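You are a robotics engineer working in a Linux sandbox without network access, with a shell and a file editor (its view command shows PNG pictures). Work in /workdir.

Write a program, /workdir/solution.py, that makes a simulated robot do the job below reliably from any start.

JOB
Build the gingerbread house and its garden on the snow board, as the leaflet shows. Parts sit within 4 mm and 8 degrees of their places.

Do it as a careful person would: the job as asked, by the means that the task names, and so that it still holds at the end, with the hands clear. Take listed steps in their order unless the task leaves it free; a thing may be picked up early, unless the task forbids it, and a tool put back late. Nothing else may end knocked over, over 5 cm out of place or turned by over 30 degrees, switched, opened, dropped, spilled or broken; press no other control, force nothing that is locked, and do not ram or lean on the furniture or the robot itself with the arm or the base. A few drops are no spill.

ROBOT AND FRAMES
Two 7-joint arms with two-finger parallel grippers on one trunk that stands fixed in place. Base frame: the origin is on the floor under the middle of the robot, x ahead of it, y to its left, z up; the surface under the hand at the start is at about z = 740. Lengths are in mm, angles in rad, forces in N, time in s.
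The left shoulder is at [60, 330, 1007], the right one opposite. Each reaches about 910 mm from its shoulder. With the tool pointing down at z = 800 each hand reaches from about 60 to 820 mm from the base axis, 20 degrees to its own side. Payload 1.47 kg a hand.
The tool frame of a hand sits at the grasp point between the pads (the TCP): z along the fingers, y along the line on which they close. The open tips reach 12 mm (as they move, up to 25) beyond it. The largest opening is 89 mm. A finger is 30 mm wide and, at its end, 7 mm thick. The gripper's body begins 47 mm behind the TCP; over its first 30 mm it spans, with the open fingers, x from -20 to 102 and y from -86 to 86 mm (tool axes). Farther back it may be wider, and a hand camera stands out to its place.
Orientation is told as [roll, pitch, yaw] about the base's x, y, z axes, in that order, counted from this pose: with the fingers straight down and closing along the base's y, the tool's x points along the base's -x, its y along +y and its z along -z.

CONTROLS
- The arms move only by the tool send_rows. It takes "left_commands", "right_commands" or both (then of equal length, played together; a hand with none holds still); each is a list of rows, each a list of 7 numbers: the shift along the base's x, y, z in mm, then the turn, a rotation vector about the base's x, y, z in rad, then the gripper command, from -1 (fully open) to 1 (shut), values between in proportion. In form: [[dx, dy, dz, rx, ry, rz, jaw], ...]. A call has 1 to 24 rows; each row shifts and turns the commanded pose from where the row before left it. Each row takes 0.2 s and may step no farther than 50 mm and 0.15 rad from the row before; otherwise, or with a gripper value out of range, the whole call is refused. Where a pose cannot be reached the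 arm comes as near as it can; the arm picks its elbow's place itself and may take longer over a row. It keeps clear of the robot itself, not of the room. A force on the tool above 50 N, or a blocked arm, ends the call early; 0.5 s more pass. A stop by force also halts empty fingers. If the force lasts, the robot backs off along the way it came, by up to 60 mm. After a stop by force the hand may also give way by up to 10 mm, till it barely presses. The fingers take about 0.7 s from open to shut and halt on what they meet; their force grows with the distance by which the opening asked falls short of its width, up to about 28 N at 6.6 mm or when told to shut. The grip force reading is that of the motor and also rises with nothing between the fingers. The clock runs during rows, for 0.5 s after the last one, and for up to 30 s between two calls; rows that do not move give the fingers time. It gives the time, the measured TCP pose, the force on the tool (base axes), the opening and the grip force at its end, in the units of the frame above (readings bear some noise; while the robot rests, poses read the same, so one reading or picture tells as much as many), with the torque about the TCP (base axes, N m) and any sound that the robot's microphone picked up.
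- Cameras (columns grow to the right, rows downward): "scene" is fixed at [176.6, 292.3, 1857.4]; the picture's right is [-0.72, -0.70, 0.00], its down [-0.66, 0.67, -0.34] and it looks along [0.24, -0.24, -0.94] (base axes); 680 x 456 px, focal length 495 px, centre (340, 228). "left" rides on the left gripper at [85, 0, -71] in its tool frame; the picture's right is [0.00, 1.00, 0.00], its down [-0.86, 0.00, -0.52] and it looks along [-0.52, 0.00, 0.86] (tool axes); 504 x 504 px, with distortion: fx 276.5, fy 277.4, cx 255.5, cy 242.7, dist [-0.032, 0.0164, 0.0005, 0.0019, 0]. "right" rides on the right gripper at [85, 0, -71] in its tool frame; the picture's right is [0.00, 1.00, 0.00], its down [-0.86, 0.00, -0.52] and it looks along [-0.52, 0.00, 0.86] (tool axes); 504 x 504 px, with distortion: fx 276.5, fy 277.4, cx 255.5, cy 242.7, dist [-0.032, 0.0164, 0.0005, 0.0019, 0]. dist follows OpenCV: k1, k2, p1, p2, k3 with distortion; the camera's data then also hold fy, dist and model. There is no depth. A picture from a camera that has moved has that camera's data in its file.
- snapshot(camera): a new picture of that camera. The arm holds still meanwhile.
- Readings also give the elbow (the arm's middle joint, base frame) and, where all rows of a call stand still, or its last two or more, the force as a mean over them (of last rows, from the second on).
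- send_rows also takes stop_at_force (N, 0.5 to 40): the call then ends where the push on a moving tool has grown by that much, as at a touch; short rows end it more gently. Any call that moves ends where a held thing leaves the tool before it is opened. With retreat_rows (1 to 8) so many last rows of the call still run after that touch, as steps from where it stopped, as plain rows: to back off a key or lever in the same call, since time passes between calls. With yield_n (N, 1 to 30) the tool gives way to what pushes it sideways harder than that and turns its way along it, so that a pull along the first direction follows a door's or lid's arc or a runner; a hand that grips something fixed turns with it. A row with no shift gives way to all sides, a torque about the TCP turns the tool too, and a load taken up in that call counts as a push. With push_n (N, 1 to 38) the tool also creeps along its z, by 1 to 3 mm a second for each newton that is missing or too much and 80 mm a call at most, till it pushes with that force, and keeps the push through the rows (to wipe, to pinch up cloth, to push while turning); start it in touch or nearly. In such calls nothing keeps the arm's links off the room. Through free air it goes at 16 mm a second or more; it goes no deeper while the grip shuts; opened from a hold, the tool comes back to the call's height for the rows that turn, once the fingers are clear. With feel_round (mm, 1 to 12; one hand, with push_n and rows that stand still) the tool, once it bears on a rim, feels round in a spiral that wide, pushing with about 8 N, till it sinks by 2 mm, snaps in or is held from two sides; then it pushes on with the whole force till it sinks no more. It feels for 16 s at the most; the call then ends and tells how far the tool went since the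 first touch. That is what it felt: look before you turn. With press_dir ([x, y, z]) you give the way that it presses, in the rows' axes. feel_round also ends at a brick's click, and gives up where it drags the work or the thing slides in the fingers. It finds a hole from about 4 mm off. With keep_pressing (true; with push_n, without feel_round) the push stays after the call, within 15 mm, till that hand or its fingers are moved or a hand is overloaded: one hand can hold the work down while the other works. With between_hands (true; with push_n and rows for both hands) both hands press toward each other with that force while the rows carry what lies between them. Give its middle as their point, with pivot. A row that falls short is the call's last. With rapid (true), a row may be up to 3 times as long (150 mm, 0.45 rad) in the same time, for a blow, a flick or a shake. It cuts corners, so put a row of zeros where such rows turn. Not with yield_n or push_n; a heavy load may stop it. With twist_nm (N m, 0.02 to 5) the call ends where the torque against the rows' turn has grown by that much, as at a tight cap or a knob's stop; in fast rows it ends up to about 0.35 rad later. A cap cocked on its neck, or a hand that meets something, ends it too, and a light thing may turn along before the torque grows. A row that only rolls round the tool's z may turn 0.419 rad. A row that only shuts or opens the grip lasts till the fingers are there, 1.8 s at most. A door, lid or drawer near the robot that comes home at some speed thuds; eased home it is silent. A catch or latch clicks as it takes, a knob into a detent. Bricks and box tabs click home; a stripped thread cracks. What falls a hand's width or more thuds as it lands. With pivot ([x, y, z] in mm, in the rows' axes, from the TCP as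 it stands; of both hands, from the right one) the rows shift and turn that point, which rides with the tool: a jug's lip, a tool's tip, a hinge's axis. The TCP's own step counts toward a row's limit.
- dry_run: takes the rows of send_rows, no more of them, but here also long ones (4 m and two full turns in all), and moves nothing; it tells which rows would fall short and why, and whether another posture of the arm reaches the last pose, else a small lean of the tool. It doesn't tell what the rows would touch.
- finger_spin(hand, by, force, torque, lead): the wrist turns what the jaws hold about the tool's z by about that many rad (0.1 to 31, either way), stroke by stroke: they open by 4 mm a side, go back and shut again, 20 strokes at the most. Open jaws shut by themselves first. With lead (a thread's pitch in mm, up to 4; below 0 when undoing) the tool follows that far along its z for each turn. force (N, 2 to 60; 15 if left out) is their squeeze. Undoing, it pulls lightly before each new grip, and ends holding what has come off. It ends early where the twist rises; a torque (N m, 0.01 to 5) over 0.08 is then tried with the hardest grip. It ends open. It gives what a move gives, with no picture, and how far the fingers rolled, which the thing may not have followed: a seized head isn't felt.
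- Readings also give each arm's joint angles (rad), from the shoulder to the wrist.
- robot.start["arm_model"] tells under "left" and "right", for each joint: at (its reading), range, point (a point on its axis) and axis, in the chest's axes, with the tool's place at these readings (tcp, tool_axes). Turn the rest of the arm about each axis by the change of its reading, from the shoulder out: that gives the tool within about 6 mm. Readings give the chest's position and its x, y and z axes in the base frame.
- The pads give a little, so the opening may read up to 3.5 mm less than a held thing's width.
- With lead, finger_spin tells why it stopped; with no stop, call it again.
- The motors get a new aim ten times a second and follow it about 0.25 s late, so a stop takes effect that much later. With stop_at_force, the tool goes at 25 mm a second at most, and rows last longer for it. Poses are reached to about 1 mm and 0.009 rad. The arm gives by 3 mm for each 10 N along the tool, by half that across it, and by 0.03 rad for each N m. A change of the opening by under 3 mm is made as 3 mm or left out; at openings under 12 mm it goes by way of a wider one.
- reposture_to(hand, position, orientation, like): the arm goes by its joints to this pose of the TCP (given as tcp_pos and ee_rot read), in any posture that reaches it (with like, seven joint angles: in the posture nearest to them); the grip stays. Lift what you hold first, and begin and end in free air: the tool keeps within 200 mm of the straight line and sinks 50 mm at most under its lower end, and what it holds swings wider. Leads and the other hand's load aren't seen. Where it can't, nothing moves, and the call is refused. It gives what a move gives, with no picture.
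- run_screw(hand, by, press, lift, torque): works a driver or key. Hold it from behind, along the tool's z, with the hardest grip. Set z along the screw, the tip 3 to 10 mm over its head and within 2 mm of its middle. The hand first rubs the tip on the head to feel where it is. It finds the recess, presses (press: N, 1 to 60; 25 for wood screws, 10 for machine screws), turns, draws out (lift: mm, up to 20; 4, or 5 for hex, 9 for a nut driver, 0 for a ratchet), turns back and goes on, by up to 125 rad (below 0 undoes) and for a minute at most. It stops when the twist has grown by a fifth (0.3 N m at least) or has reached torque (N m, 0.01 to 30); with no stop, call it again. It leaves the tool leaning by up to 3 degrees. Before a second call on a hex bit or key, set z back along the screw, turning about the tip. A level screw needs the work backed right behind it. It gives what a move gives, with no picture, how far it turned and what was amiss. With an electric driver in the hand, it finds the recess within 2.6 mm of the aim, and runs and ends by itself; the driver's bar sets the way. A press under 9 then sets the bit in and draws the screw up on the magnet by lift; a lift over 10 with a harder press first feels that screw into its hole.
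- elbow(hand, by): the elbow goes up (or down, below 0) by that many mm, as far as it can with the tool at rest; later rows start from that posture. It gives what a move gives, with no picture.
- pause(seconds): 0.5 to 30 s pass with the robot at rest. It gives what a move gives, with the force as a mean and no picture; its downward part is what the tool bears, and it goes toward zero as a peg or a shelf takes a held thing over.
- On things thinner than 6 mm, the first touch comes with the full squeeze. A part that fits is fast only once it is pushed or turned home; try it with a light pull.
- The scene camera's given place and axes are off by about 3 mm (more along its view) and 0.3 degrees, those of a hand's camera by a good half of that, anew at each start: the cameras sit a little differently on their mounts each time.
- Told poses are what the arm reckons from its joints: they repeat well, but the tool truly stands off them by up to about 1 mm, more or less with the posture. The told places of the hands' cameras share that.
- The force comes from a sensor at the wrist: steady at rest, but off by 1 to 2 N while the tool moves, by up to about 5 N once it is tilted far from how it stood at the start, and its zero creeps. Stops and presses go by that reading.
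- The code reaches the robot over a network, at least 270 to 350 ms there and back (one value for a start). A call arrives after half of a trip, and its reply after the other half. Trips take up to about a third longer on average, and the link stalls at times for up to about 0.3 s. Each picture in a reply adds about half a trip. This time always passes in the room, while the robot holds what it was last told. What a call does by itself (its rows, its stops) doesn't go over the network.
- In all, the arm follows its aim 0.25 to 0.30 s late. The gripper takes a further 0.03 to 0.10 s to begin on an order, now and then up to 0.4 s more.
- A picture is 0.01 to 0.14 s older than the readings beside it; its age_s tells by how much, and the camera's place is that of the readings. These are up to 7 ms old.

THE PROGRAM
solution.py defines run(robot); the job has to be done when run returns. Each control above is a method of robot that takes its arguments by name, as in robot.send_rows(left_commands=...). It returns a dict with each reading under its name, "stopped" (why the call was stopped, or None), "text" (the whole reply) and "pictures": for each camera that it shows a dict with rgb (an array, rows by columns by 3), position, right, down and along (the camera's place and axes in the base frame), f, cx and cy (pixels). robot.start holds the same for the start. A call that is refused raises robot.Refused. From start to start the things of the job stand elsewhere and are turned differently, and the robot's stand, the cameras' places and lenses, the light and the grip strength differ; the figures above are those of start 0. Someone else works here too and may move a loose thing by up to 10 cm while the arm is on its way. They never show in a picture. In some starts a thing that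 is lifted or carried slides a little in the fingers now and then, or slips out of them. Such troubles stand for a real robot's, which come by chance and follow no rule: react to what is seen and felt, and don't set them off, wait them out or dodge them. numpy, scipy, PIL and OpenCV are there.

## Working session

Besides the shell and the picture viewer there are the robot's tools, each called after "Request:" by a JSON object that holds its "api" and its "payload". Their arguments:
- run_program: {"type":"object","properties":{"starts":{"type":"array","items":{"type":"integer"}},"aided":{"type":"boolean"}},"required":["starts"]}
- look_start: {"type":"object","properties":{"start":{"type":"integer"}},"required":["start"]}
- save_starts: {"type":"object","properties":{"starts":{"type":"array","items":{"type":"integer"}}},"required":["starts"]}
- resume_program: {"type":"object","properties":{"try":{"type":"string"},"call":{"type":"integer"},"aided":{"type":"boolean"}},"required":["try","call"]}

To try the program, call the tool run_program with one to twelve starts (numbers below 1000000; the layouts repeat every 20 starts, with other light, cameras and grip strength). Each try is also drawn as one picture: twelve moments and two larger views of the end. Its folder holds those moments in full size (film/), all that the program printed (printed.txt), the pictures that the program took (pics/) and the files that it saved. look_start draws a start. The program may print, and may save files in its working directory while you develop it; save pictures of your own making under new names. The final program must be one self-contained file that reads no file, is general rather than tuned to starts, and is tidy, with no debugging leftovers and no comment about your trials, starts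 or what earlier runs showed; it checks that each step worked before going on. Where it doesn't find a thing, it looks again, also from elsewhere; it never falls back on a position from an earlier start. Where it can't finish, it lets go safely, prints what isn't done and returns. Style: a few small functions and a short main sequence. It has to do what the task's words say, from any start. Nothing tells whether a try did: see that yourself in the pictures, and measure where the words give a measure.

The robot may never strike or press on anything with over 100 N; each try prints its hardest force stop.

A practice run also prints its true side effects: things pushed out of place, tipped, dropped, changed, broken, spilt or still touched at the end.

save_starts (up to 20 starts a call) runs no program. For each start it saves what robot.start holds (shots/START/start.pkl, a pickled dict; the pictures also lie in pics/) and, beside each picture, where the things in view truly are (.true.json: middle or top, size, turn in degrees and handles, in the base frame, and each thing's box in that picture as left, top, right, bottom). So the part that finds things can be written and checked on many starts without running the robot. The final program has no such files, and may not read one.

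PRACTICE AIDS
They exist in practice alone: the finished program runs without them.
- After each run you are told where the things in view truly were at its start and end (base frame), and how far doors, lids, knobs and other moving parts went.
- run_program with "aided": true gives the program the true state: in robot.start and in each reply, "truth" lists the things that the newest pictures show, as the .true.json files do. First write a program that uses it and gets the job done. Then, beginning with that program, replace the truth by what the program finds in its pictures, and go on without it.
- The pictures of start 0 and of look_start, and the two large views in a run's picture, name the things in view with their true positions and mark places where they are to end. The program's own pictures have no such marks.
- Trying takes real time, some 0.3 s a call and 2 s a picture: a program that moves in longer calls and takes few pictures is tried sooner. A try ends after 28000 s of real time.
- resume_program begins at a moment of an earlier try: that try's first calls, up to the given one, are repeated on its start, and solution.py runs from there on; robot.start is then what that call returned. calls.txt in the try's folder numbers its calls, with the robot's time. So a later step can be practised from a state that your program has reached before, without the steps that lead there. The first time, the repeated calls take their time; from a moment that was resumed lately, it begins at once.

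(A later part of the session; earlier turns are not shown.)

```bash
cd /workdir; cat src/a_geometry.py src/b_vision.py
```

```text
"""Builds the gingerbread house and its garden on the snow board, in the leaflet's order.

Poses are 4x4 matrices in the base frame (mm).  Every thing has a small solid model.  It is
first found by its colours and then measured by fitting its outline to a hand camera's picture.
"""
from contextlib import suppress

import cv2
import numpy as np
from scipy.spatial.transform import Rotation

# ---------------------------------------------------------------- poses

inv = np.linalg.inv
DOWN = np.diag([-1.0, 1.0, -1.0, 1.0])


def at(x=0.0, y=0.0, z=0.0, roll=0.0, pitch=0.0, yaw=0.0):
    """A pose from a place and three angles in degrees."""
    pose = np.eye(4)
    pose[:3, :3] = Rotation.from_euler("xyz", [roll, pitch, yaw], degrees=True).as_matrix()
    pose[:3, 3] = x, y, z
    return pose


def place_of(pose):
    return np.r_[pose[:3, 3], Rotation.from_matrix(pose[:3, :3]).as_euler("xyz", degrees=True)]


def from_vector(v):
    """A pose from a shift and a rotation vector."""
    pose = np.eye(4)
    pose[:3, :3], pose[:3, 3] = cv2.Rodrigues(np.array(v[3:], float))[0], v[:3]
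    return pose


def between(a, b):
    """The shift and the rotation vector, in base axes, that lead from pose a to pose b."""
    turn = Rotation.from_matrix(b[:3, :3] @ a[:3, :3].T).as_rotvec()
    return np.r_[b[:3, 3] - a[:3, 3], turn]


def apart(a, b):
    """How far two poses differ, in mm and in degrees."""
    v = between(a, b)
    return np.linalg.norm(v[:3]), np.degrees(np.linalg.norm(v[3:]))


def carry(pose, points):
    return np.asarray(points, float) @ pose[:3, :3].T + pose[:3, 3]


def lifted(pose, height):
    return at(z=height) @ pose


def heading(pose):
    return np.degrees(np.arctan2(pose[1, 0], pose[0, 0]))


def level(pose, z):
    """The same place and heading, standing upright at height z."""
    return at(*pose[:2, 3], z, yaw=heading(pose))


# ---------------------------------------------------------------- solid models

class Solid:
    """A union of prisms of one colour: its faces, points along its edges and points all over it."""

    def __init__(self, colour, *prisms, spacing=2.0):
        self.colour, self.faces, edges = colour, [], []
        for rings, low, high, frame in prisms:
            caps = [[carry(frame, np.c_[r, np.full(len(r), h)]) for r in rings] for h in (low, high)]
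            self.faces += caps if high > low else caps[:1]
            for a, b in zip(*caps):
                a2, b2 = np.roll(a, -1, 0), np.roll(b, -1, 0)
                edges += zip(a, a2)
                if high > low:
                    edges += [*zip(b, b2), *zip(a, b)]
                    self.faces += [[np.array(quad)] for quad in zip(a, a2, b2, b)]
        points, tangents = [], []
        for a, b in edges:
            length = np.linalg.norm(b - a)
            count = max(1, int(length / spacing))
            points += [a + (b - a) * (i + 0.5) / count for i in range(count)]
            tangents += [(b - a) / length] * count
        self.points, self.tangents = np.array(points), np.array(tangents)
        self.middle = (self.points.min(0) + self.points.max(0)) / 2
        shrink = np.random.default_rng(0).uniform(0, 0.9, (len(points), 1)) ** 0.3
        self.inside = self.middle + (self.points - self.middle) * shrink


def rectangle(width, depth, x=0.0, y=0.0):
    return np.array([[-1, -1], [1, -1], [1, 1], [-1, 1]]) * [width / 2, depth / 2] + [x, y]


def circle(radius, x=0.0, y=0.0, sides=16):
    angles = np.arange(sides) * 2 * np.pi / sides
    return np.c_[np.cos(angles), np.sin(angles)] * radius + [x, y]


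def slab(rings, low, high, frame=at()):
    return rings, low, high, frame


def box(x0, y0, z0, x1, y1, z1):
    return slab([rectangle(x1 - x0, y1 - y0, (x0 + x1) / 2, (y0 + y1) / 2)], z0, z1)


def plate(colour, half):
    """A standing biscuit from the right half of its outline: x along it, y through it, z up."""
    half = np.array(half, float)
    other = half[::-1][half[::-1, 0] > 0] * [-1, 1]
    return Solid(colour, slab([np.r_[half, other]], -3, 3, at(roll=90)))


def ball(colour, radius=11.0):
    heights = np.sin(np.radians(np.arange(7.5, 90, 15))) * radius
    return Solid(colour, *(slab([circle(np.sqrt(radius ** 2 - h ** 2))], -h, h) for h in heights), spacing=4)


TABLE_Z, BOARD_Z, RACK_Z = 740.0, 760.0, 758.0

GABLE = plate("ginger", [(58, 0), (60, 2), (60, 74.5), (49.3, 85), (47, 82), (47, 41), (39, 41), (39, 82),
                         (36.5, 85), (36.5, 98), (31, 103.5), (35, 109), (35.5, 115), (30, 120.5),
                         (25, 120), (19.5, 115), (0, 134.5)])
WALL = plate("ginger", [(38.7, 0), (41.2, 2.5), (41.2, 30), (48.8, 30), (48.8, 2.5), (51.3, 0), (62, 0), (62, 60)])
DOOR = plate("chocolate", [(14, 0), (16, 2), (16, 44), (14.8, 50.1), (11.3, 55.3), (6.1, 58.8), (0, 60)])
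LOWER_TREE = plate("green", [(21.8, 0), (21.8, 13), (28.8, 13), (18, 32), (22.5, 32), (12, 55), (6.3, 55),
                             (3.8, 52.5), (3.8, 33.5)])
UPPER_TREE = plate("green", [(3.8, 21), (3.8, 3), (6.3, 0), (28.8, 0), (18.5, 19), (22.5, 19), (12.5, 39.5),
                             (15.5, 39.5), (0, 68)])
FENCE = plate("wood", [(30, 0), (32, 2), (32, 36), (24, 44), (16, 36), (8, 44), (0, 36)])
ROOF = Solid("ginger", slab([rectangle(140, 100), *(rectangle(11, 17.5, x, 13.5) for x in (-45, 45))], 0, 6))
KNOB = Solid("pink", slab([circle(9, 0, 4.5)], 6, 22))
CANE = Solid("striped", slab([circle(6)], -65, 65, at(pitch=90)))
STICK = Solid("white", slab([circle(2.5)], -43, -12), slab([circle(1.7)], -44, -43))
HOLE = Solid("black", slab([circle(3.3)], 0, 0))
CUTS = [circle(3.3, -27, -80, 8), circle(3.3, 27, -80, 8),
        *(rectangle(length, 7.6, x, y) for length, x, y in [(121.2, 0, -22), (121.2, 0, 68), (33.2, 0, -35), (45.2, -113, -22),
                                                            (45.2, 113, -22), (65.2, -85, -82), (65.2, 85, -82)])]
OPENINGS = Solid("black", slab(CUTS, 0, 0))
BOARD = Solid("snow", slab([rectangle(296, 200, 0, -2), *CUTS], 0, 0))
BOARD_SIDES = Solid("not gold", box(-148, -102, -12.5, 148, 98, 0))
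GARDEN_RACK = Solid("wood", box(-100, -80, -18, 100, 80, 0), spacing=4)
WALL_RACK = Solid("baked", box(-75, -76, -18, 75, 76, 0), spacing=4)
LEAFLET = Solid("white", slab([rectangle(420, 297, 0, 148.5)], 0, 0, at(roll=62)), spacing=4)
DRAWINGS = carry(at(roll=62), [(x + dx, y + dy, 0) for x, y in [(-145, 45), (-20, 55), (126, 55), (-145, 135), (-45, 135),
                                                                (55, 135), (155, 135), (53, 228), (160, 228)]
                               for dx, dy in circle(12, sides=6)])
PAD = np.array([(15.7, -22), (15.7, 11), (14.4, 12.3), (-14.4, 12.3), (-15.7, 11), (-15.7, -22)])
OPEN_PADS = Solid("black", *(slab([PAD], y, y + 6.8, at(roll=90)) for y in (-52, 45.2)), spacing=1)


def fingertip(width):
    """How far the fingers reach beyond the tool point at this opening."""
    return np.sqrt(55 ** 2 - (width / 2 - 8.9) ** 2) - 29.7


def hand_boxes(width):
    """The hand in tool axes as boxes (low corner, high corner): pads, links, body, camera and wrist."""
    y, z = width / 2, fingertip(width)
    finger = np.array([(-15.7, y, z - 35, 15.7, y + 7, z), (-9, y, z - 45, 9, y + 12.5, z - 7),
                       (-15, y, -50, 15, y + 22, z - 40), (-13, y, -75, 13, y + 49, z - 60)])
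    mirrored = finger[:, [0, 4, 2, 3, 1, 5]] * [1, -1, 1, 1, -1, 1]
    body = [(-24, -50, -60, 24, 50, -46), (-37, -50, -150, 37, 50, -58), (-60, -20, -115, -37, 20, -80),
            (72, -24, -97, 110, 24, -62), (-55, -55, -300, 55, 55, -150)]
    return np.array([row for pair in zip(finger, mirrored) for row in pair] + body)


CORNERS = [(x, y, z) for x in (0, 3) for y in (1, 4) for z in (2, 5)]


def hand_solid(width, first=0):
    return Solid("black", *(box(*corners) for corners in hand_boxes(width)[first:-2]), spacing=500)

# ---------------------------------------------------------------- pictures

HUES = {"blue": (-0.14, 0.09), "neutral": (0.02, -0.01), "ginger": (0.44, -0.42), "wood": (0.19, -0.44),
        "green": (-0.45, -0.65), "red": (0.87, -0.09), "yellow": (0.07, -0.88), "pink": (0.28, 0.07)}


def ramp(value, low, high):
    return np.clip((value - low) / (high - low), 0, 1)


def colour_maps(rgb):
    """For each material, how much each pixel looks like it (0 to 1)."""
    smooth = cv2.GaussianBlur(rgb, (0, 0), 0.7) + 6
    red, blue = (np.log(smooth[..., i] / smooth[..., 1]) for i in (0, 2))
    gaps = np.array([np.hypot(red - r, blue - b) for r, b in HUES.values()])
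    odds = np.exp((gaps.min(0) - gaps) / 0.035)
    value, pale = smooth.max(2), smooth.min(2)
    maps = dict(zip(HUES, odds / odds.sum(0) * ramp(value, 25, 45)))
    maps["white"] = maps["neutral"] * ramp(value, 85, 125)
    maps["black"] = ramp(value, 85, 50) * ramp(np.abs(red - blue), 0.35, 0.2)
    maps["snow"] = maps["white"] * ramp(pale / cv2.dilate(pale, np.ones((11, 11))), 0.65, 0.87)
    maps["not gold"] = 1 - maps["yellow"]
    maps["striped"] = maps["white"] + maps["red"] + maps["pink"]
    maps["chocolate"] = ramp(red, 0.12, 0.22) * ramp(value, 135, 105) * ramp(red + blue, -0.2, -0.08)
    maps["baked"] = maps["ginger"] + maps["wood"]
    maps["rosy"] = maps["red"] + maps["pink"]
    maps["printed"] = maps["baked"] + maps["rosy"]
    return {name: m.astype(np.float32) for name, m in maps.items()}


def sample(image, uv):
    """The image's values at pixel places; 0 outside of it."""
    flat = np.asarray(uv, np.float32).reshape(len(uv), -1, 2)
    values = cv2.remap(image, flat[..., 0], flat[..., 1], cv2.INTER_LINEAR)
    return values.reshape(np.shape(uv)[:-1] + image.shape[2:])


def before_lens(ring, near=10):
    """The part of a polygon, in camera axes, that lies in front of the camera."""
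    ahead = ring[:, 2] > near
    if ahead.all():
        return ring
    steps = np.roll(ring, -1, 0) - ring
    cuts = ring + steps * (near - ring[:, 2:]) / (steps[:, 2:] + 1e-9)
    return np.stack([ring, cuts], 1)[np.c_[ahead, ahead != np.roll(ahead, -1)]]


class View:
    """A picture without distortion, with its camera's pose and its colour maps."""

    def __init__(self, picture, gains, pose):
        f, self.pose = picture["f"], pose
        self.lens = np.array([[f, 0, picture["cx"]], [0, picture.get("fy", f), picture["cy"]], [0, 0, 1]])
        rgb = (picture["rgb"] * gains).astype(np.float32)
        grid = cv2.initUndistortRectifyMap(self.lens, np.array(picture.get("dist", [0.0] * 5), float), None,
                                           self.lens, rgb.shape[1::-1], cv2.CV_32FC1)
        self.rgb = cv2.remap(rgb, *grid, cv2.INTER_CUBIC, borderMode=cv2.BORDER_REPLICATE).clip(0, 255)
        self.maps = colour_maps(self.rgb)

    def project(self, points):
        seen = carry(inv(self.pose), points) @ self.lens.T
        return seen[..., :2] / np.maximum(seen[..., 2:], 1.0)

    def cover(self, bodies, scale=1):
        """A mask of the pixels that the (solid, pose) pairs fill."""
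        mask = np.zeros(np.array(self.rgb.shape[:2]) * scale, np.uint8)
        for solid, pose in bodies:
            to_camera = inv(self.pose) @ pose
            for face in solid.faces:
                rings = [before_lens(carry(to_camera, ring)) @ self.lens.T for ring in face]
                corners = [((r[:, :2] / r[:, 2:] + 0.5) * scale - 0.5) * 16 for r in rings if len(r)]
                if corners:
                    cv2.fillPoly(mask, [c.round().astype(np.int32) for c in corners], 1, shift=4)
        return mask.astype(np.float32)

    def hidden_by(self, bodies):
        return cv2.dilate(self.cover(bodies), np.ones((7, 7)))


def outline(view, solid, pose, hidden, floor=0.0):
    """A solid's colour, its edge points on the visible outline, and their outward normals in the picture."""
    points = carry(pose, solid.points)
    uv = view.project(points)
    along = view.project(points + 0.5 * solid.tangents @ pose[:3, :3].T) - uv
    length = np.linalg.norm(along, axis=1, keepdims=True) + 1e-9
    normals = along[:, ::-1] * [1, -1] / length
    filled = view.cover([(solid, pose)], 3)
    inward = np.subtract(*(sample(filled, (uv + s * normals) * 3 + 1) for s in (-0.9, 0.9)))
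    keep = (uv > 8).all(1) & (uv < np.array(view.rgb.shape[1::-1]) - 9).all(1) & (points[:, 2] > floor)
    keep &= (np.abs(inward) > 0.8) & (length[:, 0] > 0.05) & (sample(hidden, uv) == 0)
    return solid.colour, points[keep], (normals * np.sign(inward)[:, None])[keep]


def edge_offsets(view, colour, uv, normals, reach):
    """How far along each normal the colour ends, and whether it clearly does.  Close by, any edge will do."""
    steps = np.arange(-reach - 3, reach + 3.1, 0.5)
    line = uv[:, None] + normals[:, None] * steps[:, None]
    kernel = np.array([[1, 1, 1, 1, 1, 0, 0, 0, -1, -1, -1, -1, -1]], np.float32) / 5
    drop = cv2.filter2D(sample(view.maps[colour], line), -1, kernel)[:, 6:-6]
    if reach <= 3:
        change = cv2.filter2D(np.log(sample(view.rgb, line) + 8), -1, kernel)[:, 6:-6]
        drop = np.maximum(drop, 0.8 * np.tanh(2.5 * np.linalg.norm(change, axis=2)))
    best = np.argmax(drop - 0.25 * np.abs(steps[6:-6]) / max(reach, 6), axis=1)
    offsets, span = steps[6:-6][best], np.arange(-2.5, 2.6, 0.5)
    clear = drop[np.arange(len(uv)), best] > 0.4
    for _ in range(2):
        rgb = sample(view.rgb, uv[:, None] + normals[:, None] * (offsets[:, None] + span)[..., None])
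        contrast = rgb[:, 0] - rgb[:, -1]
        share = ((rgb - rgb[:, -1:]) * contrast[:, None]).sum(2) / ((contrast ** 2).sum(1)[:, None] + 1)
        offsets = offsets + np.clip((share[:, 1:-1].sum(1) + 0.5) * 0.5 - 2.5, -1, 1)
    return offsets, clear & (np.linalg.norm(contrast, axis=1) > 10)


def fit(view, outlines, frame, slack, reach=10, squash=0.0):
    """The rigid motion that brings outlines onto a picture's edges, and the share of them that it confirms.

    slack holds how far they may be off along (mm) and about (degrees) the axes of frame,
    and squash by what part they may have given along its y.
    """
    outlines = [o for o in outlines if len(o[1])]
    slack = np.r_[slack[:3], np.radians(slack[3:]), squash, 0.3] + 1e-9
    state = np.zeros(8)  # the shift, the turn, the squash, and how much blur widens the outline

    def pixels(points, state):
        return view.project(carry(frame @ from_vector(state[:6]) @ np.diag([1, 1 + state[6], 1, 1]) @ inv(frame), points))

    for span in (reach, reach, max(3, reach // 2), 3, 2):
        rows, offsets = [np.zeros((0, 8))], [[]]
        for colour, points, normals in outlines:
            uv = pixels(points, state)
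            found, clear = edge_offsets(view, colour, uv, normals, span)
            slopes = [((pixels(points, state + d) - uv) * normals).sum(1) / 1e-4 for d in np.eye(7, 8) * 1e-4]
            rows.append(np.c_[np.transpose(slopes), np.ones(len(uv))][clear])
            offsets.append(found[clear] - state[7])
        rows, offsets, step = np.vstack(rows) * slack, np.concatenate(offsets), np.zeros(8)
        for width in np.geomspace(span, max(0.35, span / 8), 8):
            weights = 0.15 / width ** 2 / (1 + ((offsets - rows @ step) / width) ** 2) ** 2
            step = np.linalg.solve(rows.T * weights @ rows + np.eye(8), rows.T * weights @ offsets - state / slack)
        state += step * slack
    fit.state, fit.total, fit.outlines = state, sum(len(o[1]) for o in outlines), [(c, pixels(p, state), n) for c, p, n in outlines]  # DEV
    confirmed = (np.abs(offsets - rows @ step) < 1).sum()
    return frame @ from_vector(state[:6]) @ inv(frame), confirmed / max(sum(len(o[1]) for o in outlines), 30)


def foot_shift(view, solid, pose, foot, shifts, hidden):
    """Which of the shifts puts a solid's lowest edges where the snow begins, and how clearly they show there.

    A white stick is told from the snow by its shade, a plate from its own shadow by its colour.
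    """
    top, channels = (1, [-2, 0, 2.5]) if solid.colour not in ("white", "black") else (15, [0, 0, 1])
    _, points, normals = outline(view, solid, pose, view.hidden_by([view.hand]))
    heights = carry(inv(foot), points)[:, 2:]
    points, normals, heights = (values[heights[:, 0] < top] for values in (points, normals, heights))
    sides = (np.abs(normals[:, 0]) > 0.8) & (top > 1)
    if sides.all():
        return np.zeros(3), 0.0
    uv = view.project(points + shifts[:, None] * (1 - heights / 44))
    light = np.log(cv2.GaussianBlur(view.rgb, (0, 0), 0.6) + 8) @ np.float32(channels)
    rise = np.tanh(2 * (sample(light, uv + 1.2 * normals) - sample(light, uv - 1.2 * normals))) * (1 - sample(hidden, uv))
    clarity = rise[:, ~sides].mean(1).clip(0) * (np.abs(rise[:, sides]).sum(1) + 0.01) / (sides.sum() + 0.01)
    spread = (shifts ** 2).sum(1)
    index = np.argmax(clarity / (1 + spread / spread.max()))
    foot_shift.uv = uv[index]  # DEV
    return shifts[index], np.sqrt(clarity[index])


def white_balance(rgb):
    """The gains that make the palest pixels grey."""
    pale = rgb.min(2)
    white = rgb[pale >= np.percentile(pale, 92)].mean(0)
    return white.mean() / white


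def told_pose(picture):
    axes = np.array([picture["right"], picture["down"], picture["along"]]).T
    return from_vector(np.r_[picture["position"], Rotation.from_matrix(axes).as_rotvec()])


def camera_mount(view, tool):
    """The camera's pose in tool axes, from where its picture shows the open pads, and the share of them that shows."""
    hidden = view.hidden_by([(hand_solid(89, first=2), tool)])
    motion, share = fit(view, [outline(view, OPEN_PADS, tool, hidden)], view.pose, [2, 2, 3, 0, 0, 0.2], reach=14)
    return inv(motion @ tool) @ view.pose, share


def placed(places, points):
    """A thing's points at many places, each given as x, y, z, roll, pitch and yaw."""
    turns = Rotation.from_euler("xyz", places[:, 3:], degrees=True).as_matrix()
    return points @ turns.transpose(0, 2, 1) + places[:, None, :3]


def cells(points):
    """Where points lie on the 2 mm grid of a relief."""
    return (points[..., :2] + [0, 700]) / 2


class Search:
    """Seeks a thing by its colours, among places at which its plan can be.

    marks holds points of the plan by colour, and maps, for each view, where those colours are.
    The plan's origin is at a fixed height, or else the body's points rest on a relief, tilted as sway allows.
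    """

    def __init__(self, views, maps, marks, height, body, relief, sway):
        self.views, self.maps, self.marks, self.random = views, maps, marks, np.random.default_rng(0)
        self.height, self.body, self.relief, self.sway = height, body, relief, np.array(sway)

    def likeness(self, places):
        """How well each view shows the marks at each place."""
        points = {colour: placed(places, marks) for colour, marks in self.marks.items()}
        return np.array([np.prod([sample(maps[c], view.project(p)).mean(1) + 0.02 for c, p in points.items()], 0)
                         for view, maps in zip(self.views, self.maps)]) ** (1 / len(points))

    def lowness(self, places):
        """Lets places down onto the relief; tells how low they have come."""
        if self.sway.any():
            points = placed(places, self.body)
            places[:, 2] += (TABLE_Z + sample(self.relief, cells(points)) - points[..., 2]).max(1)
        return self.height - places[:, 2]

    def pooled(self, places, scores):
        """One score for each place from those of the views, not all of which need show it."""
        shown = np.array([np.abs(view.project(places[:, :3]) - view.lens[:2, 2]).max(1) < 235 for view in self.views])
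        return 0.4 * scores.max(0) + 0.6 * (scores * shown).sum(0) / shown.sum(0).clip(1)

    def merit(self, places):
        return np.exp(self.lowness(places) / 500) * self.pooled(places, self.likeness(places))

    def guesses(self, view, chance, points, count=9000):
        """Places that put one of the points on a pixel of its colour."""
        rows, columns = np.nonzero(chance >= min(0.5, chance.max()))
        rays = self.random.choice(np.c_[columns, rows, np.ones(len(rows))], count) @ inv(view.lens).T @ view.pose[:3, :3].T
        places, upset = np.zeros((count, 6)), self.random.random((count, 1)) ** 3
        places[:, 2:] = np.c_[self.height + 60 * self.sway.any() * upset,
                              self.random.uniform(-1, 1, (count, 3)) * np.c_[85 * self.sway * upset ** 0.5, [180] * count]]
        marks = placed(places, self.random.choice(points, (count, 1)))[:, 0]
        spots = view.pose[:3, 3] + rays * ((marks[:, 2] - view.pose[2, 3]) / np.minimum(rays[:, 2], -0.01))[:, None]
        places[:, :2] = (spots - marks)[:, :2]
        return places

    def climb(self, places, merit, steps, scales=np.geomspace(1, 0.03, 16)):
        """Improves places by ever smaller random steps; gives them with the best first."""
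        for scale in scales:
            trials = places[:, None] + self.random.normal(0, scale, (len(places), 10, 6)) * steps * (np.arange(10) > 0)[:, None]
            trials[..., 3:5] = trials[..., 3:5].clip(-90, 90)
            scores = merit(trials.reshape(-1, 6)).reshape(-1, 10)
            places = trials[np.arange(len(places)), scores.argmax(1)]
        return places[np.argsort(-scores.max(1))]

    def run(self, near, radius):
        """A few different likely places within a radius, and how doubtful they are for not having settled."""
        places = [self.guesses(view, maps[colour], points) for view, maps in zip(self.views, self.maps)
                  for colour, points in self.marks.items() if colour != "blue"]
        places = np.vstack([[*near, self.height, 0, 0, 0], *(p[np.hypot(*(p[:, :2] - near).T) < radius][:3000] for p in places)])
        size, likely = np.ptp(self.marks["blue"], axis=0).max() / 7, []
        steps = [size, size, 0, *(15 * self.sway), 17]
        places = self.climb(places[np.argsort(-self.merit(places))[:300]], self.merit, steps, [1, 0.8, 0.6, 0.5, 0.4])
        places = np.vstack([places[:50], *(places[:10] + [0, 0, 0, 0, 0, yaw] for yaw in (90, 180, 270))])
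        for place in self.climb(places, self.merit, steps):
            if len(likely) < 4 and all(max(apart(at(*place), at(*other))) > 25 for other in likely):
                likely.append(place)
        if not self.sway.any():
            return [(place, 1.0) for place in likely]
        settled = self.climb(np.array(likely), self.lowness, [0, 0, 0, *(8 * self.sway), 0])
        return [*((place, 1.0) for place in self.climb(settled, self.merit, [size, size, 0, 0, 0, 10])),
                *((place, 1.5) for place in likely)]
```

```bash
cd /workdir; cat src/c_arm.py src/d_things.py
```

```text
# ---------------------------------------------------------------- the arms

TRAVEL_Z, WRIST = 1040.0, 247.0
JAW_WIDTHS, JAW_COMMANDS = [0, 7.9, 22, 44.8, 66.8, 88.7], [0.975, 0.8, 0.5, 0, -0.5, -1]


class Failure(Exception):
    """A step did not work."""


class Arm:
    """One arm with its hand and camera: what it reads, where it can reach, and its moves."""

    def __init__(self, robot, side):
        self.robot, self.side, self.sign = robot, side, 1 if side == "left" else -1
        start, model = robot.start, robot.start["arm_model"][side]
        chest, self.tool = at(*start["chest position"]), at(*model["tcp"])
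        chest[:3, :3], self.tool[:3, :3] = np.transpose(start["chest axes"]), np.transpose(model["tool_axes"])
        self.tool = chest @ self.tool
        self.points, self.axes = carry(chest, model["point"]), model["axis"] @ chest[:3, :3].T
        self.zero, self.limits = np.array(model["at"]), np.transpose(model["range"])
        self.read(start)
        self.jaw, self.gains, self.trust = -1.0, 1.0, 0.0
        self.mount = inv(self.pose) @ told_pose(start["pictures"][side])

    def read(self, reply):
        self.pose = at(*reply[self.side + "_tcp_pos"], *np.degrees(reply[self.side + "_ee_rot"])) @ DOWN
        self.joints = np.array(reply[self.side + "_joint angles"])
        self.width, self.pinch = reply[self.side + "_gripper_width"], reply[self.side + "_gripper_force"]
        self.reply = reply  # DEV

    @property
    def holds(self):
        return self.pinch > 1.2 and self.width > 3

    def force(self): return np.array(self.reply[self.side + "_contact_force"])  # DEV
    def calibrate(self, picture):
        self.gains = white_balance(picture["rgb"])
        mount, share = camera_mount(View(picture, self.gains, self.pose @ self.mount), self.pose)
        if share > self.trust:
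            self.mount, self.trust = mount, share

    def look(self):
        self.read(self.robot.pause(seconds=0.5))
        picture = self.robot.snapshot(camera=self.side)["pictures"][self.side]
        if self.width > 88:
            self.calibrate(picture)
        view = View(picture, self.gains, self.pose @ self.mount)
        view.hand = hand_solid(self.width), self.pose
        view.pic, view.gains, view.width = STATE["pic"], self.gains, self.width  # DEV
        return view

    def forward(self, joints):
        """The tool's pose at these joint angles, and how it moves with each of them."""
        pose, points, axes = np.eye(4), [], []
        for point, axis, angle in zip(self.points, self.axes, joints - self.zero):
            points.append(carry(pose, point))
            axes.append(pose[:3, :3] @ axis)
            turn = from_vector(np.r_[point, axis * angle])
            turn[:3, 3] -= turn[:3, :3] @ point
            pose = pose @ turn
        pose = pose @ self.tool
        return pose, np.c_[np.cross(axes, pose[:3, 3] - points), axes].T

    def posture(self, tool):
        """Joint angles that reach a pose with the elbow up, and their strain (infinite out of reach)."""
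        x, y = (tool[:3, 3] - self.points[0])[:2]
        joints = np.array([np.arctan2(y, x) * self.axes[0, 2], 0.3, 0, 1.8, 0, 0.9, 0])
        scale, pull = np.array([0.005] * 3 + [1] * 3), np.array([0, 0, 2, 0, 1, 0, 0]) * 1e-3
        joints[6] = between(self.forward(joints)[0], tool)[5] * np.sign(self.forward(joints)[1][5, 6])
        for _ in range(30):
            pose, slopes = self.forward(joints)
            error, slopes = between(pose, tool) * scale, slopes * scale[:, None]
            step = np.linalg.solve(slopes.T @ slopes + np.diag(pull + 2e-3), slopes.T @ error - pull * joints)
            joints += step / max(1, np.abs(step).max() / 0.5)
            if np.abs(step).max() < 0.004:
                break
        joints[6] = (joints[6] + np.pi) % (2 * np.pi) - np.pi
        margins = np.r_[joints - self.limits[0], self.limits[1] - joints, joints[3] - 0.75]
        if np.abs(error).max() > 0.012 or margins.min() < 0:
            return joints, np.inf
        awkward = joints[2] ** 2 + joints[4] ** 2 + joints[0] ** 2 + 5 * np.exp(-abs(joints[5]) / 0.2)
        across = -self.sign * carry(tool, [0, 0, -WRIST])[1]
        return joints, np.exp(-margins / 0.15).sum() + 0.1 * awkward + np.exp((across - 260) / 30)

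    def ceiling(self, pose):
        """How high the tool can go over this place, turned as it is."""
        wrist = carry(pose, [0, 0, -WRIST]) - self.points[0]
        return pose[2, 3] - wrist[2] + np.sqrt(max(0.0, 615 ** 2 - (np.hypot(*wrist[:2]) - 76) ** 2))

    def rows(self, path, step):
        rows = []
        for a, b in zip([self.pose, *path], path):
            change = between(a, b)
            count = int(np.ceil(max(np.linalg.norm(change[:3]) / step, np.linalg.norm(change[3:]) / 0.14, 1)))
            rows += [[*map(float, change / count), self.jaw]] * count
        return rows

    def send(self, rows, **options):
        """Plays rows; tells why they were stopped, if they were."""
        for first in range(0, len(rows), 24):
            reply = self.robot.send_rows(**{self.side + "_commands": rows[first:first + 24]}, **options)
            self.read(reply)
            if reply["stopped"]:
                return reply["stopped"]

    def move(self, *path, step=45):
        stopped = self.send(self.rows(path, step) + [[0, 0, 0, 0, 0, 0, self.jaw]] * 2)
        gap, angle = apart(self.pose, path[-1])
        if stopped or gap > 5 or angle > 3:
            raise Failure(stopped or f"the {self.side} arm fell short by {gap:.0f} mm and {angle:.0f} degrees")

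    def feel(self, goal, step=5, force=2, **options):
        """Moves till the hand touches something; tells whether it did."""
        stopped = self.send(self.rows([goal], step), stop_at_force=force, **options)
        if stopped and "force" not in stopped:
            raise Failure(stopped)
        return bool(stopped)

    def set_width(self, *widths):
        for width in widths:
            self.jaw = float(np.interp(width, JAW_WIDTHS, JAW_COMMANDS))
            self.send([[0, 0, 0, 0, 0, 0, self.jaw]])

    def grip(self, width, force):
        """Closes on a thing of this width, no further than that force needs; tells whether it holds it."""
        for more in (0.8, 1.5, 2.2):
            self.set_width(width + 4, width - more - force / 4.2)
            log(f"   grip {more} width {self.width} force {self.pinch}")  # DEV
            if self.pinch > 0.7 * force:
                break
        return self.pinch > 0.4 * force and abs(self.width - width) < 2.5

    def route(self, goal, joints):
        """A way up, across and down to a pose, along which the hand turns as the joints allow."""
        path, count = [], int(2 + min(16, np.abs(joints - self.joints).max() / 0.25))
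        for s in np.linspace(0, 1, count):
            pose = self.forward(self.joints + s * (joints - self.joints))[0] if 0 < s < 1 else (goal if s else self.pose).copy()
            pose[:3, 3] = self.pose[:3, 3] + s * (goal - self.pose)[:3, 3]
            path.append(lifted(pose, max(0.0, min(TRAVEL_Z, self.ceiling(pose)) - pose[2, 3])))
        return [*path, goal]

    def travel(self, goal):
        if np.hypot(*(goal - self.pose)[:2, 3]) < 30 and apart(self.pose, goal)[1] < 20:
            return self.move(goal)
        joints, strain = self.posture(goal)
        path = self.route(goal, joints)
        legs = [[*map(float, between(a, b)), self.jaw] for a, b in zip([self.pose, *path], path)]
        verdict = self.robot.dry_run(**{self.side + "_commands": legs})["text"]
        if "fall short" not in verdict:
            return self.move(*path)
        log("   dry run:", verdict, self.joints, joints)  # DEV
        with suppress(Failure):
            self.move(path[0])
        angles = Rotation.from_matrix((goal @ DOWN)[:3, :3]).as_euler("xyz")
        try:
            self.read(self.robot.reposture_to(hand=self.side, position=path[-2][:3, 3].tolist(),
                                              orientation=angles.tolist(), like=joints.tolist()))
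        except self.robot.Refused as refusal:
            raise Failure(f"the {self.side} arm finds no way there") from refusal
        self.move(goal)

    def park(self):
        homes = [at(300, 520 * self.sign, 1100, yaw=yaw * self.sign) @ DOWN for yaw in range(70, 370, 30)]
        if apart(self.pose, homes[0])[0] > 20:
            self.travel(min(homes, key=lambda home: abs(self.posture(home)[0][6] - self.joints[6])))


# ---------------------------------------------------------------- the things of the job

# How far a thing may be from its known pose: mm along and degrees about three axes.
LOOSE, TUMBLED, CLOSE = [8, 8, 0.6, 0.2, 0.2, 5], [5, 5, 3, 4, 4, 5], [1.5, 1.5, 0.6, 0.2, 0.2, 0.6]
IN_SLOT, ON_BOARD, IN_HAND = [1, 0.7, 0.5, 1.5, 0.5, 0.5], [2, 2, 3, 3, 3, 3], [3, 0.1, 3, 1, 6, 2]


class Thing:
    """A thing with its pose relative to its base: the board, a rack, an arm, or None for the table.

    signs holds, by colour, further points of it that help to tell it from other things.
    """

    def __init__(self, name, solids, local, base=None, **signs):
        self.name, self.solids, self.local, self.base, self.signs = name, solids, local, base, signs
        self.found, self.sway = base is not None, (0, 0)
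        self.points = np.vstack([solid.points for solid in solids])

    @property
    def pose(self):
        return self.local if self.base is None else self.base.pose @ self.local

    @property
    def middle(self):
        return carry(self.pose, self.solids[0].middle)

    @property
    def slack(self):
        return LOOSE

    def put(self, pose, base):
        self.base, self.local = base, pose if base is None else inv(base.pose) @ pose


class Part(Thing):
    """A thing to be built in.

    It may stand at any of goals on the board.  Unless that is in a slot or hole of the board, it
    goes in against its own z, by depth, if it is within play.  lying is its pose on the table.
    There low_grips take it so that it can be built in, or at least be stood up at one of stands,
    and turning_grips so that it can be laid anew.  freedom tells whether it can come to lie rolled and pitched.
    """

    def __init__(self, name, solids, local, base, goals, lying, grips, low_grips=None, turning_grips=None,
                 depth=0, play=(2.5, 2.5), freedom=(1, 1), **signs):
        super().__init__(name, solids, local, base, **signs)
        self.goals, self.lying, self.depth, self.play, self.freedom = goals, lying, depth, play, freedom
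        self.grips, self.low_grips, self.turning_grips = grips, low_grips or [], turning_grips or grips
        self.home, self.stands, self.grip = (base, local), [], None

    @property
    def slack(self):
        return TUMBLED if self.sway[0] and self.pose[2, :3] @ self.lying[2, :3] < 0.999 else LOOSE

    def lose(self):
        """Forgets all but where it was last."""
        self.put(at(*self.middle[:2]) @ self.lying, None)
        self.found, self.sway = False, self.freedom


class Grip:
    """A way to hold a part: the opening, the force, the fingertips' pose in its frame, and how much less it is liked."""

    def __init__(self, width, force, tips, drawback=0.0):
        self.width, self.force, self.drawback = width, force, drawback
        self.tool = tips @ DOWN @ at(z=-fingertip(width))
        self.opening = max(28, width + 14)


class Seat:
    """A part's goal on a base, and the way into it.  Offsets count from the rim, where the part's tip enters.

    A plate goes into a slot with one corner ahead, a little inside of the slot's end on that side.
    """

    def __init__(self, part, base, goal):
        points = carry(goal, part.points)
        bottom = points[:, 2].min()
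        self.base, self.goal, self.in_hole, self.misses = base, goal, base is not None and bottom < -5, []
        self.depth, self.play, self.side, self.lean = part.depth, part.play, 0, at()
        end = goal if part.depth else level(goal, goal[2, 3])
        self.doubt = 2 + 1.5 * np.array(part.play)
        if self.in_hole:
            foot = points[points[:, 2] < bottom + 3]
            (x, y, _), half = (foot.min(0) + foot.max(0)) / 2, np.ptp(foot[:, 0]) / 2
            self.depth = -bottom
            if half < 5:
                self.play, self.doubt, end = (0.7, 0.7), (3.5, 2.2), level(goal, bottom)
                self.beside = 0, -np.copysign(11, goal[1, 1])
            else:
                self.play, self.doubt, self.beside, self.side = (20, 0.6), (30, 2.8), (0, -8), 1 if x > -1 else -1
                self.lean = at(x=-3.5 * self.side, pitch=self.side * np.degrees(3 / half))
                end = at(x + self.side * half, y, bottom)
        self.tip, self.rim = inv(goal) @ end, end @ at(z=self.depth)

    def next_aim(self):
        """The likeliest offset of the opening, given where it was missed and how surely."""
        spots = np.mgrid[-8:8.1:0.25, -8:8.1:0.25].transpose(1, 2, 0)
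        chance = (1 + ((spots / self.doubt) ** 2).sum(2)) ** -3

        def hits(aim):
            return np.exp(-(((spots - aim) / self.play) ** 4).sum(2))

        for *miss, certainty in self.misses:
            chance *= 1 - certainty * hits(miss)
        return spots.reshape(-1, 2)[cv2.filter2D(chance, -1, hits(0), borderType=cv2.BORDER_CONSTANT).argmax()]

    def world(self, pose):
        return pose if self.base is None else self.base.pose @ pose

    def pose(self, x=0.0, y=0.0, z=0.0):
        return self.world(self.rim @ at(x, y, z) @ self.lean @ inv(self.tip))

    def offset(self, pose):
        return (inv(self.world(self.rim)) @ pose @ self.tip)[:3, 3] - self.lean[:3, 3]

    def shifted(self, pose, *shift):
        rim = self.world(self.rim)
        return rim @ at(*shift) @ inv(rim) @ pose


def face_grips(height):
    return [Grip(6, 18, at(z=height, pitch=lean, yaw=yaw), abs(lean) / 100) for yaw in (0, 180) for lean in (0, -20, 20, -32, 32)]


def edge_grips(width, force, out, leans):
    return [Grip(width, force, at(0, side * out * np.sign(lean), 17.5 + 15.7 * np.sin(np.radians(abs(lean))),
                                  pitch=lean, yaw=90 * side), 0.3 * rank)
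            for side in (-1, 1) for rank, lean in enumerate(leans)]


def corner_grips(width, force, spot, inset, yaws, leans):
    """Grips on a lying part, at a spot of it that lies inset from the pads' lowest corner."""
    return [Grip(width, force, spot @ at(pitch=lean, yaw=yaw) @ at(x=(inset - 15.7) * np.sign(lean), z=-inset),
                 abs(lean - leans[0]) / 50 + abs(np.sin(np.radians(yaw)))) for yaw in yaws for lean in leans]


def both_ways(pose):
    return [pose, pose @ at(yaw=180)]


def parts_in_order(wall_rack, garden_rack):
    """The parts as the leaflet lists them; the board's x points right and its y to the back."""
    def racked(name, solid, rack, x, y, goal, grips, width, spot, depth=0):
        force, spot = min(16, grips[0].force), spot @ at(pitch=-90, yaw=-90)
        part = Part(name, [solid], at(x, y, -11), rack, both_ways(goal), at(z=TABLE_Z + 3, roll=90), grips,
                    corner_grips(width, force, spot, 2.1, [0], (52, 44)),
                    corner_grips(width, force, spot, 2.1, (0, 180), (35, -35)), depth)
        if solid is WALL:
            part.stands = [at(x, -82, 50, yaw=yaw) @ at(30, pitch=-90) for x in (-85, 85) for yaw in (0, 180)]
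        return part

    def roof(side):
        goal = at(0, 23, 122.5, yaw=90 * side) @ at(roll=45) @ at(y=-47.5)
        grips = [Grip(18, 6.5, at(0, 4.5, 8.5, yaw=yaw), yaw % 180 / 60) for yaw in (0, 90, 180, 270)]
        return Part("roof panel", [ROOF, KNOB], at(z=TABLE_Z), None, [goal], at(z=TABLE_Z), grips,
                    depth=12, play=(1.2, 2.5), pink=KNOB.inside)

    def lollipop(colour, x):
        lying, hold = at(z=TABLE_Z + 11, pitch=78), (22, 17, at(pitch=-78), 6.6)
        part = Part(colour + " lollipop", [ball(colour), STICK], lying, None,
                    [at(x, -80, 32, yaw=yaw) for yaw in range(0, 360, 15)], lying, [], corner_grips(*hold, [0], (52, 43)),
                    corner_grips(*hold, (0, 25, -25, 180, 155, 205), (0, 20, -20)), freedom=(0, 1), white=STICK.inside)
        part.lose()
        return part

    rolls = [at(roll=roll, yaw=yaw) for roll in (0, 20, -20) for yaw in (0, 180)]
    return [
        *(racked("gable", GABLE, wall_rack, 0, y, at(0, row, -12), face_grips(98), 73, at(z=92))
          for y, row in ((57, 68), (19, -22))),
        *(racked("side wall", WALL, wall_rack, 0, y, at(x, 23, 0, yaw=90), face_grips(34), 60, at(z=30, pitch=90), 73)
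          for y, x in ((-19, 43), (-57, -43))),
        racked("door", DOOR, garden_rack, -55, -20, at(0, -35, -12), edge_grips(32, 20, 8.5, (-25, -32, 40)), 32, at(z=35)),
        roof(-1), roof(1),
        Part("candy stick", [CANE], at(z=758), None, [at(0, 23, 131, yaw=90) @ turn for turn in rolls], at(z=TABLE_Z + 6),
             [Grip(12, 11, turn @ at(z=-3.5), abs(turn[2, 1])) for turn in rolls], freedom=(0, 1), rosy=CANE.inside),
        *(racked("lower tree", LOWER_TREE, garden_rack, 50, y, at(x, -22, -12), face_grips(26), 45, at(z=32))
          for x, y in ((-113, -60), (113, -20))),
        *(racked("upper tree", UPPER_TREE, garden_rack, 50, y, at(x, -22, 1, yaw=90), face_grips(46), 31, at(z=39.5), 42)
          for x, y in ((-113, 20), (113, 60))),
        *(racked("fence", FENCE, garden_rack, -55, y, at(x, -82, -12), edge_grips(64, 13, 0, (0, -8, -15, 35)), 64, at(z=31))
          for x, y in ((-85, 20), (85, 60))),
        lollipop("red", -27), lollipop("yellow", 27)]
```

```bash
cd /workdir; sed -n 1,270p src/e_job.py
```

```text
# ---------------------------------------------------------------- finding things

ALIKE = [{"ginger", "chocolate"}, {"wood", "baked", "yellow"}, {"white", "snow", "striped"},
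         {"red", "pink", "rosy", "striped"}, {"green"}, {"printed", "ginger", "wood", "baked"}]
HOVER = 70


class Scene:
    """Where the things are, as far as the pictures have shown."""

    def __init__(self):
        self.board = Thing("snow board", [BOARD, BOARD_SIDES], at(z=BOARD_Z))
        racks = [Thing("wall rack", [WALL_RACK], at(z=RACK_Z)), Thing("garden rack", [GARDEN_RACK], at(z=RACK_Z))]
        self.leaflet = Thing("leaflet", [LEAFLET], at(z=TABLE_Z), printed=DRAWINGS,
                             blue=[(x, -12, 0) for x in range(-220, 221, 10)])
        self.parts = parts_in_order(*racks)
        self.things = [self.board, *racks, self.leaflet, *self.parts]

    def known(self, but=None):
        return [t for t in self.things if t is not but and (t.base if isinstance(t.base, Thing) else t).found]

    def group(self, thing):
        """A thing, and if it is a rack, what stands in it."""
        return [thing, *(p for p in self.parts if p.base is thing is not self.board)]

    def outlines(self, view, thing):
        """A thing's outlines, without what the hand and other parts hide or may be taken for."""
        def in_front(other):
            rays = carry(other.pose, other.solids[0].inside) - view.pose[:3, 3]
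            lengths, ray = np.linalg.norm(rays, axis=1), thing.middle - view.pose[:3, 3]
            return lengths[np.argmax(rays @ ray / lengths)] < np.linalg.norm(ray)

        parts = [t for t in self.known(but=thing) if isinstance(t, Part) and (
            not isinstance(thing, Part) or in_front(t) or t.solids[0].colour == thing.solids[0].colour)]
        hidden = view.hidden_by([view.hand, *((s, t.pose) for t in parts for s in t.solids)])
        floor = BOARD_Z + 1 if isinstance(thing, Part) and thing.base else 0.0
        return [outline(view, solid, thing.pose, hidden, floor) for solid in thing.solids]

    def trial(self, view, thing, pose, slack, rounds=2):
        """Fits a thing near a pose; gives the share of its outline that shows, and the better pose."""
        before, held = thing.local, isinstance(thing.base, Arm)
        for _ in range(rounds):
            thing.put(pose, thing.base)
            frame = thing.base.pose @ at(z=15) if held else level(pose, pose[2, 3])
            outlines = [o for t in self.group(thing) for o in self.outlines(view, t)]
            motion, share = fit(view, outlines, frame, slack, squash=0.03 * held)
            pose = motion @ pose
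        thing.local = before
        return share, pose

    def confirm(self, view, thing, slack, least=0.45, variants=(at(),)):
        """Measures a thing near where it should be, or near variants of that; tells whether the picture shows it."""
        share, pose = best(self.trial(view, thing, thing.pose @ variant, slack, rounds=1) for variant in variants)
        log(f"   fit {thing.name} d {vec(inv(thing.pose) @ pose)} share {share:.2f} n {fit.total}", error(thing, pose) if isinstance(thing, Part) else "")  # DEV
        record(view, thing, pose)  # DEV
        if share > least:
            thing.put(pose, thing.base)
        return share > least

    def check_hold(self, view, part):
        """Measures how a roof panel hangs in the hand; the other parts are guided by touch."""
        if part.solids[0] is ROOF:
            for drops in ((0, 5, 10), (0,)):
                self.confirm(view, part, IN_HAND, variants=[at(z=-drop) for drop in drops])

    def check_foot(self, view, part, seat):
        """Measures where the foot of a part that can swing in the fingers stands; gives how far it was off."""
        rim, foot = seat.world(seat.rim), part.pose @ seat.tip
        shifts = np.mgrid[0:1, -12:12:0.2, 0:1] if seat.side else np.mgrid[-20:20:0.2, -5:5:0.2, 0:1]
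        shifts, hidden = shifts.reshape(3, -1).T @ rim[:3, :3].T, view.hidden_by([(OPENINGS, self.board.pose)])
        shift, clarity = foot_shift(view, part.solids[-1], part.pose, foot, shifts, hidden)
        log(f"   foot {(rim[:3, :3].T @ shift).round(1)} {clarity:.2f}")  # DEV
        uv = foot_shift.uv  # DEV
        if not seat.side:
            shift = shift - foot_shift(view, HOLE, rim, rim, shifts[np.linalg.norm(shifts, axis=1) < 5], 0 * hidden)[0]
            log(f"   less hole {(rim[:3, :3].T @ shift).round(1)}")  # DEV
            uv = np.r_[uv, foot_shift.uv]  # DEV
        record(view, part, part.pose, uv)  # DEV
        if clarity < 0.2:
            return 0.0 if seat.side else np.inf
        lever = (part.pose @ part.grip.tool @ at(z=fingertip(part.grip.width)))[2, 3] - foot[2, 3] + 18
        turn = from_vector(np.r_[foot[:3, 3] + shift, np.cross(shift, [0, 0, 1 / lever])])
        part.put(turn @ at(*-foot[:3, 3]) @ part.pose, part.base)
        return np.linalg.norm(shift)

    def relief(self, but):
        """How high the known things stand over the table."""
        heights = np.zeros((700, 550), np.float32)
        faces = [carry(t.pose, face[0]) for t in self.known(but) for s in t.solids for face in s.faces]
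        for face in sorted(faces, key=lambda face: face[:, 2].mean()):
            cv2.fillPoly(heights, [cells(face).round().astype(np.int32)], face[:, 2].mean() - TABLE_Z)
        return heights

    def marks(self, thing, plan):
        """Points of a thing and of what stands on it by colour, and points of the table around it."""
        marks = {}
        for t in self.group(thing):
            for colour, points in [(t.solids[0].colour, t.solids[0].inside), *t.signs.items()]:
                marks.setdefault(colour, []).extend(carry(t.pose, points))
        margin = carry(thing.pose, thing.points)[:, None, :2] + circle(8 if any(thing.sway) else 14, sides=8)
        ring = cv2.convexHull(np.float32(margin.reshape(-1, 2)))[:, 0]
        marks.setdefault("blue", Solid("blue", slab([ring], TABLE_Z + 6, TABLE_Z + 6), spacing=1).points)
        return {colour: carry(inv(plan), np.random.default_rng(0).permutation(points)[:70]) for colour, points in marks.items()}

    def chances(self, view, thing, colours):
        """Where a view shows these colours, other than on known things; those may stand in for the blue table."""
        def cover(things):
            return view.hidden_by([(s, t.pose) for t in things for s in t.solids])

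        known, maps = self.known(but=thing), {}
        for colour in colours:
            alike = [t for t in known if t is self.leaflet or any({colour, s.colour} <= kind for kind in ALIKE for s in t.solids)]
            maps[colour] = view.maps[colour] * (1 - 0.75 * cover(alike))
        maps["blue"] = np.maximum(view.maps["blue"], cover(known) * (0.9 - maps[thing.solids[0].colour]))
        return {colour: np.where(view.hidden_by([view.hand]) > 0, np.float32(0.1), m) for colour, m in maps.items()}

    def find(self, views, thing, near, radius):
        """Searches pictures for a loose thing; tells whether it was found.  Board and racks are rather shifted than turned."""
        steady, before, thing.found = thing.found and not isinstance(thing, Part), thing.local, False
        dump_find(self, views, thing, near, radius)  # DEV
        start = thing.local = thing.lying if any(thing.sway) else before
        plan = at(*carry(start, thing.points).mean(0))
        body, marks = carry(inv(plan) @ start, thing.points), self.marks(thing, plan)
        search = Search(views, [self.chances(view, thing, marks) for view in views], marks, plan[2, 3],
                        body[::1 + len(body) // 150], self.relief(but=thing), thing.sway)

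        def judge(pose, doubt):
            thing.local, shares = pose, np.zeros((len(views), 1))
            slack = thing.slack
            for index in np.argsort(search.likeness(place_of(pose @ inv(start) @ plan)[None])[:, 0]):
                shares[index], pose = self.trial(views[index], thing, thing.pose, slack)
                if shares[index] > 0.35:
                    thing.local = pose
            place = place_of(thing.pose @ inv(start) @ plan)[None]
            doubt *= (1.15 if slack is TUMBLED else 1) * (2 if steady and apart(before, thing.pose)[1] > 45 else 1)
            log(f"   find {thing.name} {vec(thing.pose)} like {search.likeness(place)[:, 0].round(2)} shares {shares[:, 0].round(2)} -> {search.pooled(place, search.likeness(place) ** 2 * shares)[0] / doubt:.2f}", error(thing) if isinstance(thing, Part) else "", level=2)  # DEV
            return search.pooled(place, search.likeness(place) ** 2 * shares)[0] / doubt, thing.local

        thing.found = True
        score, pose = best(judge(at(*place) @ inv(plan) @ start, doubt) for place, doubt in search.run(near, radius))
        thing.local = pose
        turns = [at(*thing.middle) @ at(yaw=yaw) @ at(*-thing.middle) for yaw in (90, 180, 270) if thing.slack is LOOSE]
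        score, pose = best([(score, pose), *(judge(turn @ pose, 1.0) for turn in turns)])
        thing.found, thing.local = score > 0.16, pose if score > 0.16 else before
        log(f"   found {thing.name} {vec(pose)} {score:.2f}", error(thing, pose) if isinstance(thing, Part) else "")  # DEV
        return thing.found

    def find_seated(self, views, part):
        """Looks whether a lost part stands at its goal or in its rack after all."""
        before = part.local
        for part.base, part.local in ((self.board, part.goals[0]), part.home):
            if part.base and any([self.confirm(view, part, ON_BOARD, 0.5) for view in views]):
                part.found = True
                return True
        part.base, part.local = None, before
        return False

    def is_built(self, part):
        gaps = [(np.linalg.norm(carry(goal, part.solids[0].middle) - carry(part.local, part.solids[0].middle)),
                 apart(goal, part.local)[1]) for goal in part.goals]
        return part.base is self.board and any(gap < 5.5 and angle < 8 for gap, angle in gaps)

    def free_spots(self, part):
        """A few places on the table, near to a part, with room to lay it down."""
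        room = 2 * cv2.distanceTransform(np.uint8(self.relief(but=part) < 1), cv2.DIST_L2, 5)
        spots, chosen = np.mgrid[300:641:20, -440:441:20].reshape(2, -1).T, []
        merit = np.minimum(sample(room, cells(spots)), np.ptp(part.points, axis=0).max() / 2 + 60)
        merit -= np.hypot(*(spots - part.middle[:2]).T) / 30
        for _ in range(3):
            chosen.append(spots[merit.argmax()])
            merit[np.hypot(*(spots - chosen[-1]).T) < 110] = -np.inf
        return chosen

    def clearance(self, tool, width, but):
        """The least gap between a hand and the things around it, at a pose and on the way up from it."""
        boxes = hand_boxes(width)
        heights = carry(tool, boxes[:, CORNERS])[..., 2].min(1) - TABLE_Z
        if heights.min() < 0:
            return 0.0
        points = np.vstack([carry(t.pose, np.r_[s.points[::2], s.inside[::2]]) for t in self.known(but) for s in t.solids])
        points = points[(np.linalg.norm(points - tool[:3, 3], axis=1) < 330) & (points[:, 2] > TABLE_Z + heights.min() + 0.2)]
        points = np.vstack([carry(inv(lifted(tool, height)), points) for height in (0, 25, 50)])
        outside = np.maximum(boxes[:, None, :3] - points, points - boxes[:, None, 3:])
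        return np.linalg.norm(outside.clip(0), axis=2).min(initial=heights[4:].min() - 10)


def best(results):
    return max(results, key=lambda result: result[0])


# ---------------------------------------------------------------- building

class Builder:
    """Carries the parts to the board."""

    def __init__(self, robot):
        self.arms, self.scene = [Arm(robot, "left"), Arm(robot, "right")], Scene()

    def use(self, arm):
        for other in self.arms:
            if other is not arm:
                other.park()

    def overview(self, arm, pose):
        self.use(arm)
        if all(part.base is not arm for part in self.scene.parts):
            arm.set_width(89)
        arm.travel(pose @ DOWN)
        return arm.look()

    def survey(self):
        """Finds what is missing on the table, from further places if need be."""
        for x, y in ((375, 170), (500, 330), (300, 100)):
            views = [self.overview(arm, at(x, y * arm.sign, 1180, yaw=12 * arm.sign)) for arm in self.arms[::-1]]
            for thing in self.scene.things:
                if not thing.found:
                    self.scene.find(views, thing, (520, 0), 650)
            if all(thing.found for thing in self.scene.things):
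                break

    def look_around(self, part):
        """Searches for a part from two sides of where it was last; tells whether it was found."""
        spot = part.middle[:2]
        arm = self.arms[int(spot[1] < 0)]
        x, y = spot - arm.points[0, :2]
        above = at(*arm.points[0, :2], 1040, yaw=np.degrees(np.arctan2(y, x))) @ at(np.clip(np.hypot(x, y), 300, 580))
        views = [self.overview(arm, above @ at(yaw=turn * arm.sign)) for turn in (40, 140)]
        part.lose()
        return self.scene.find_seated(views, part) or self.scene.find(views, part, spot, 250)

    def recover(self, part):
        """Finds a part that is not where it should be."""
        if not self.look_around(part):
            self.survey()
            if not (part.found and self.look_around(part)):
                raise Failure("it is not to be seen")

    def cost(self, arm, part, grip, *poses):
        """How awkward it is to have a part in this grip at these poses, and to come there from above."""
        tools = [pose @ grip.tool for pose in poses]
        strain = arm.posture(tools[0])[1] + arm.posture(lifted(tools[-1], HOVER))[1]
        gap = min(self.scene.clearance(tool, grip.width + 8, part) for tool in tools) if strain < np.inf else 0
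        return strain + np.exp(-gap / 3) if gap > 1 else np.inf

    def plan(self, part, source, grips, seats):
        """The cost, arm, grip and seat that suit both ends of a part's way best."""
        options = [(np.inf, None, None, None)]
        for arm in self.arms:
            for grip in grips:
                taking = self.cost(arm, part, grip, source) + grip.drawback
                if taking < min(option[0] for option in options):
                    options += [(taking + self.cost(arm, part, grip, seat.world(seat.goal), seat.pose()), arm, grip, seat)
                                for seat in seats]
        return min(options, key=lambda option: option[0])

    def locate(self, arm, thing):
        """Measures a loose thing from where the hand is, searching for it if need be; gives the view if it stayed."""
        expected, view, scene = thing.pose, arm.look(), self.scene
        if isinstance(thing, Part):
            seen = scene.confirm(view, thing, thing.slack, 0.45 if any(thing.sway) else 0.65)
        else:
            seen = scene.confirm(view, thing, CLOSE, 0.7) or scene.confirm(view, thing, LOOSE)
        if seen or scene.find([view], thing, thing.middle[:2], 130):
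            return view if max(apart(expected, thing.pose)) < 15 else None
        self.survey()
        if not thing.found:
            raise Failure(f"the {thing.name} is not to be seen")
```

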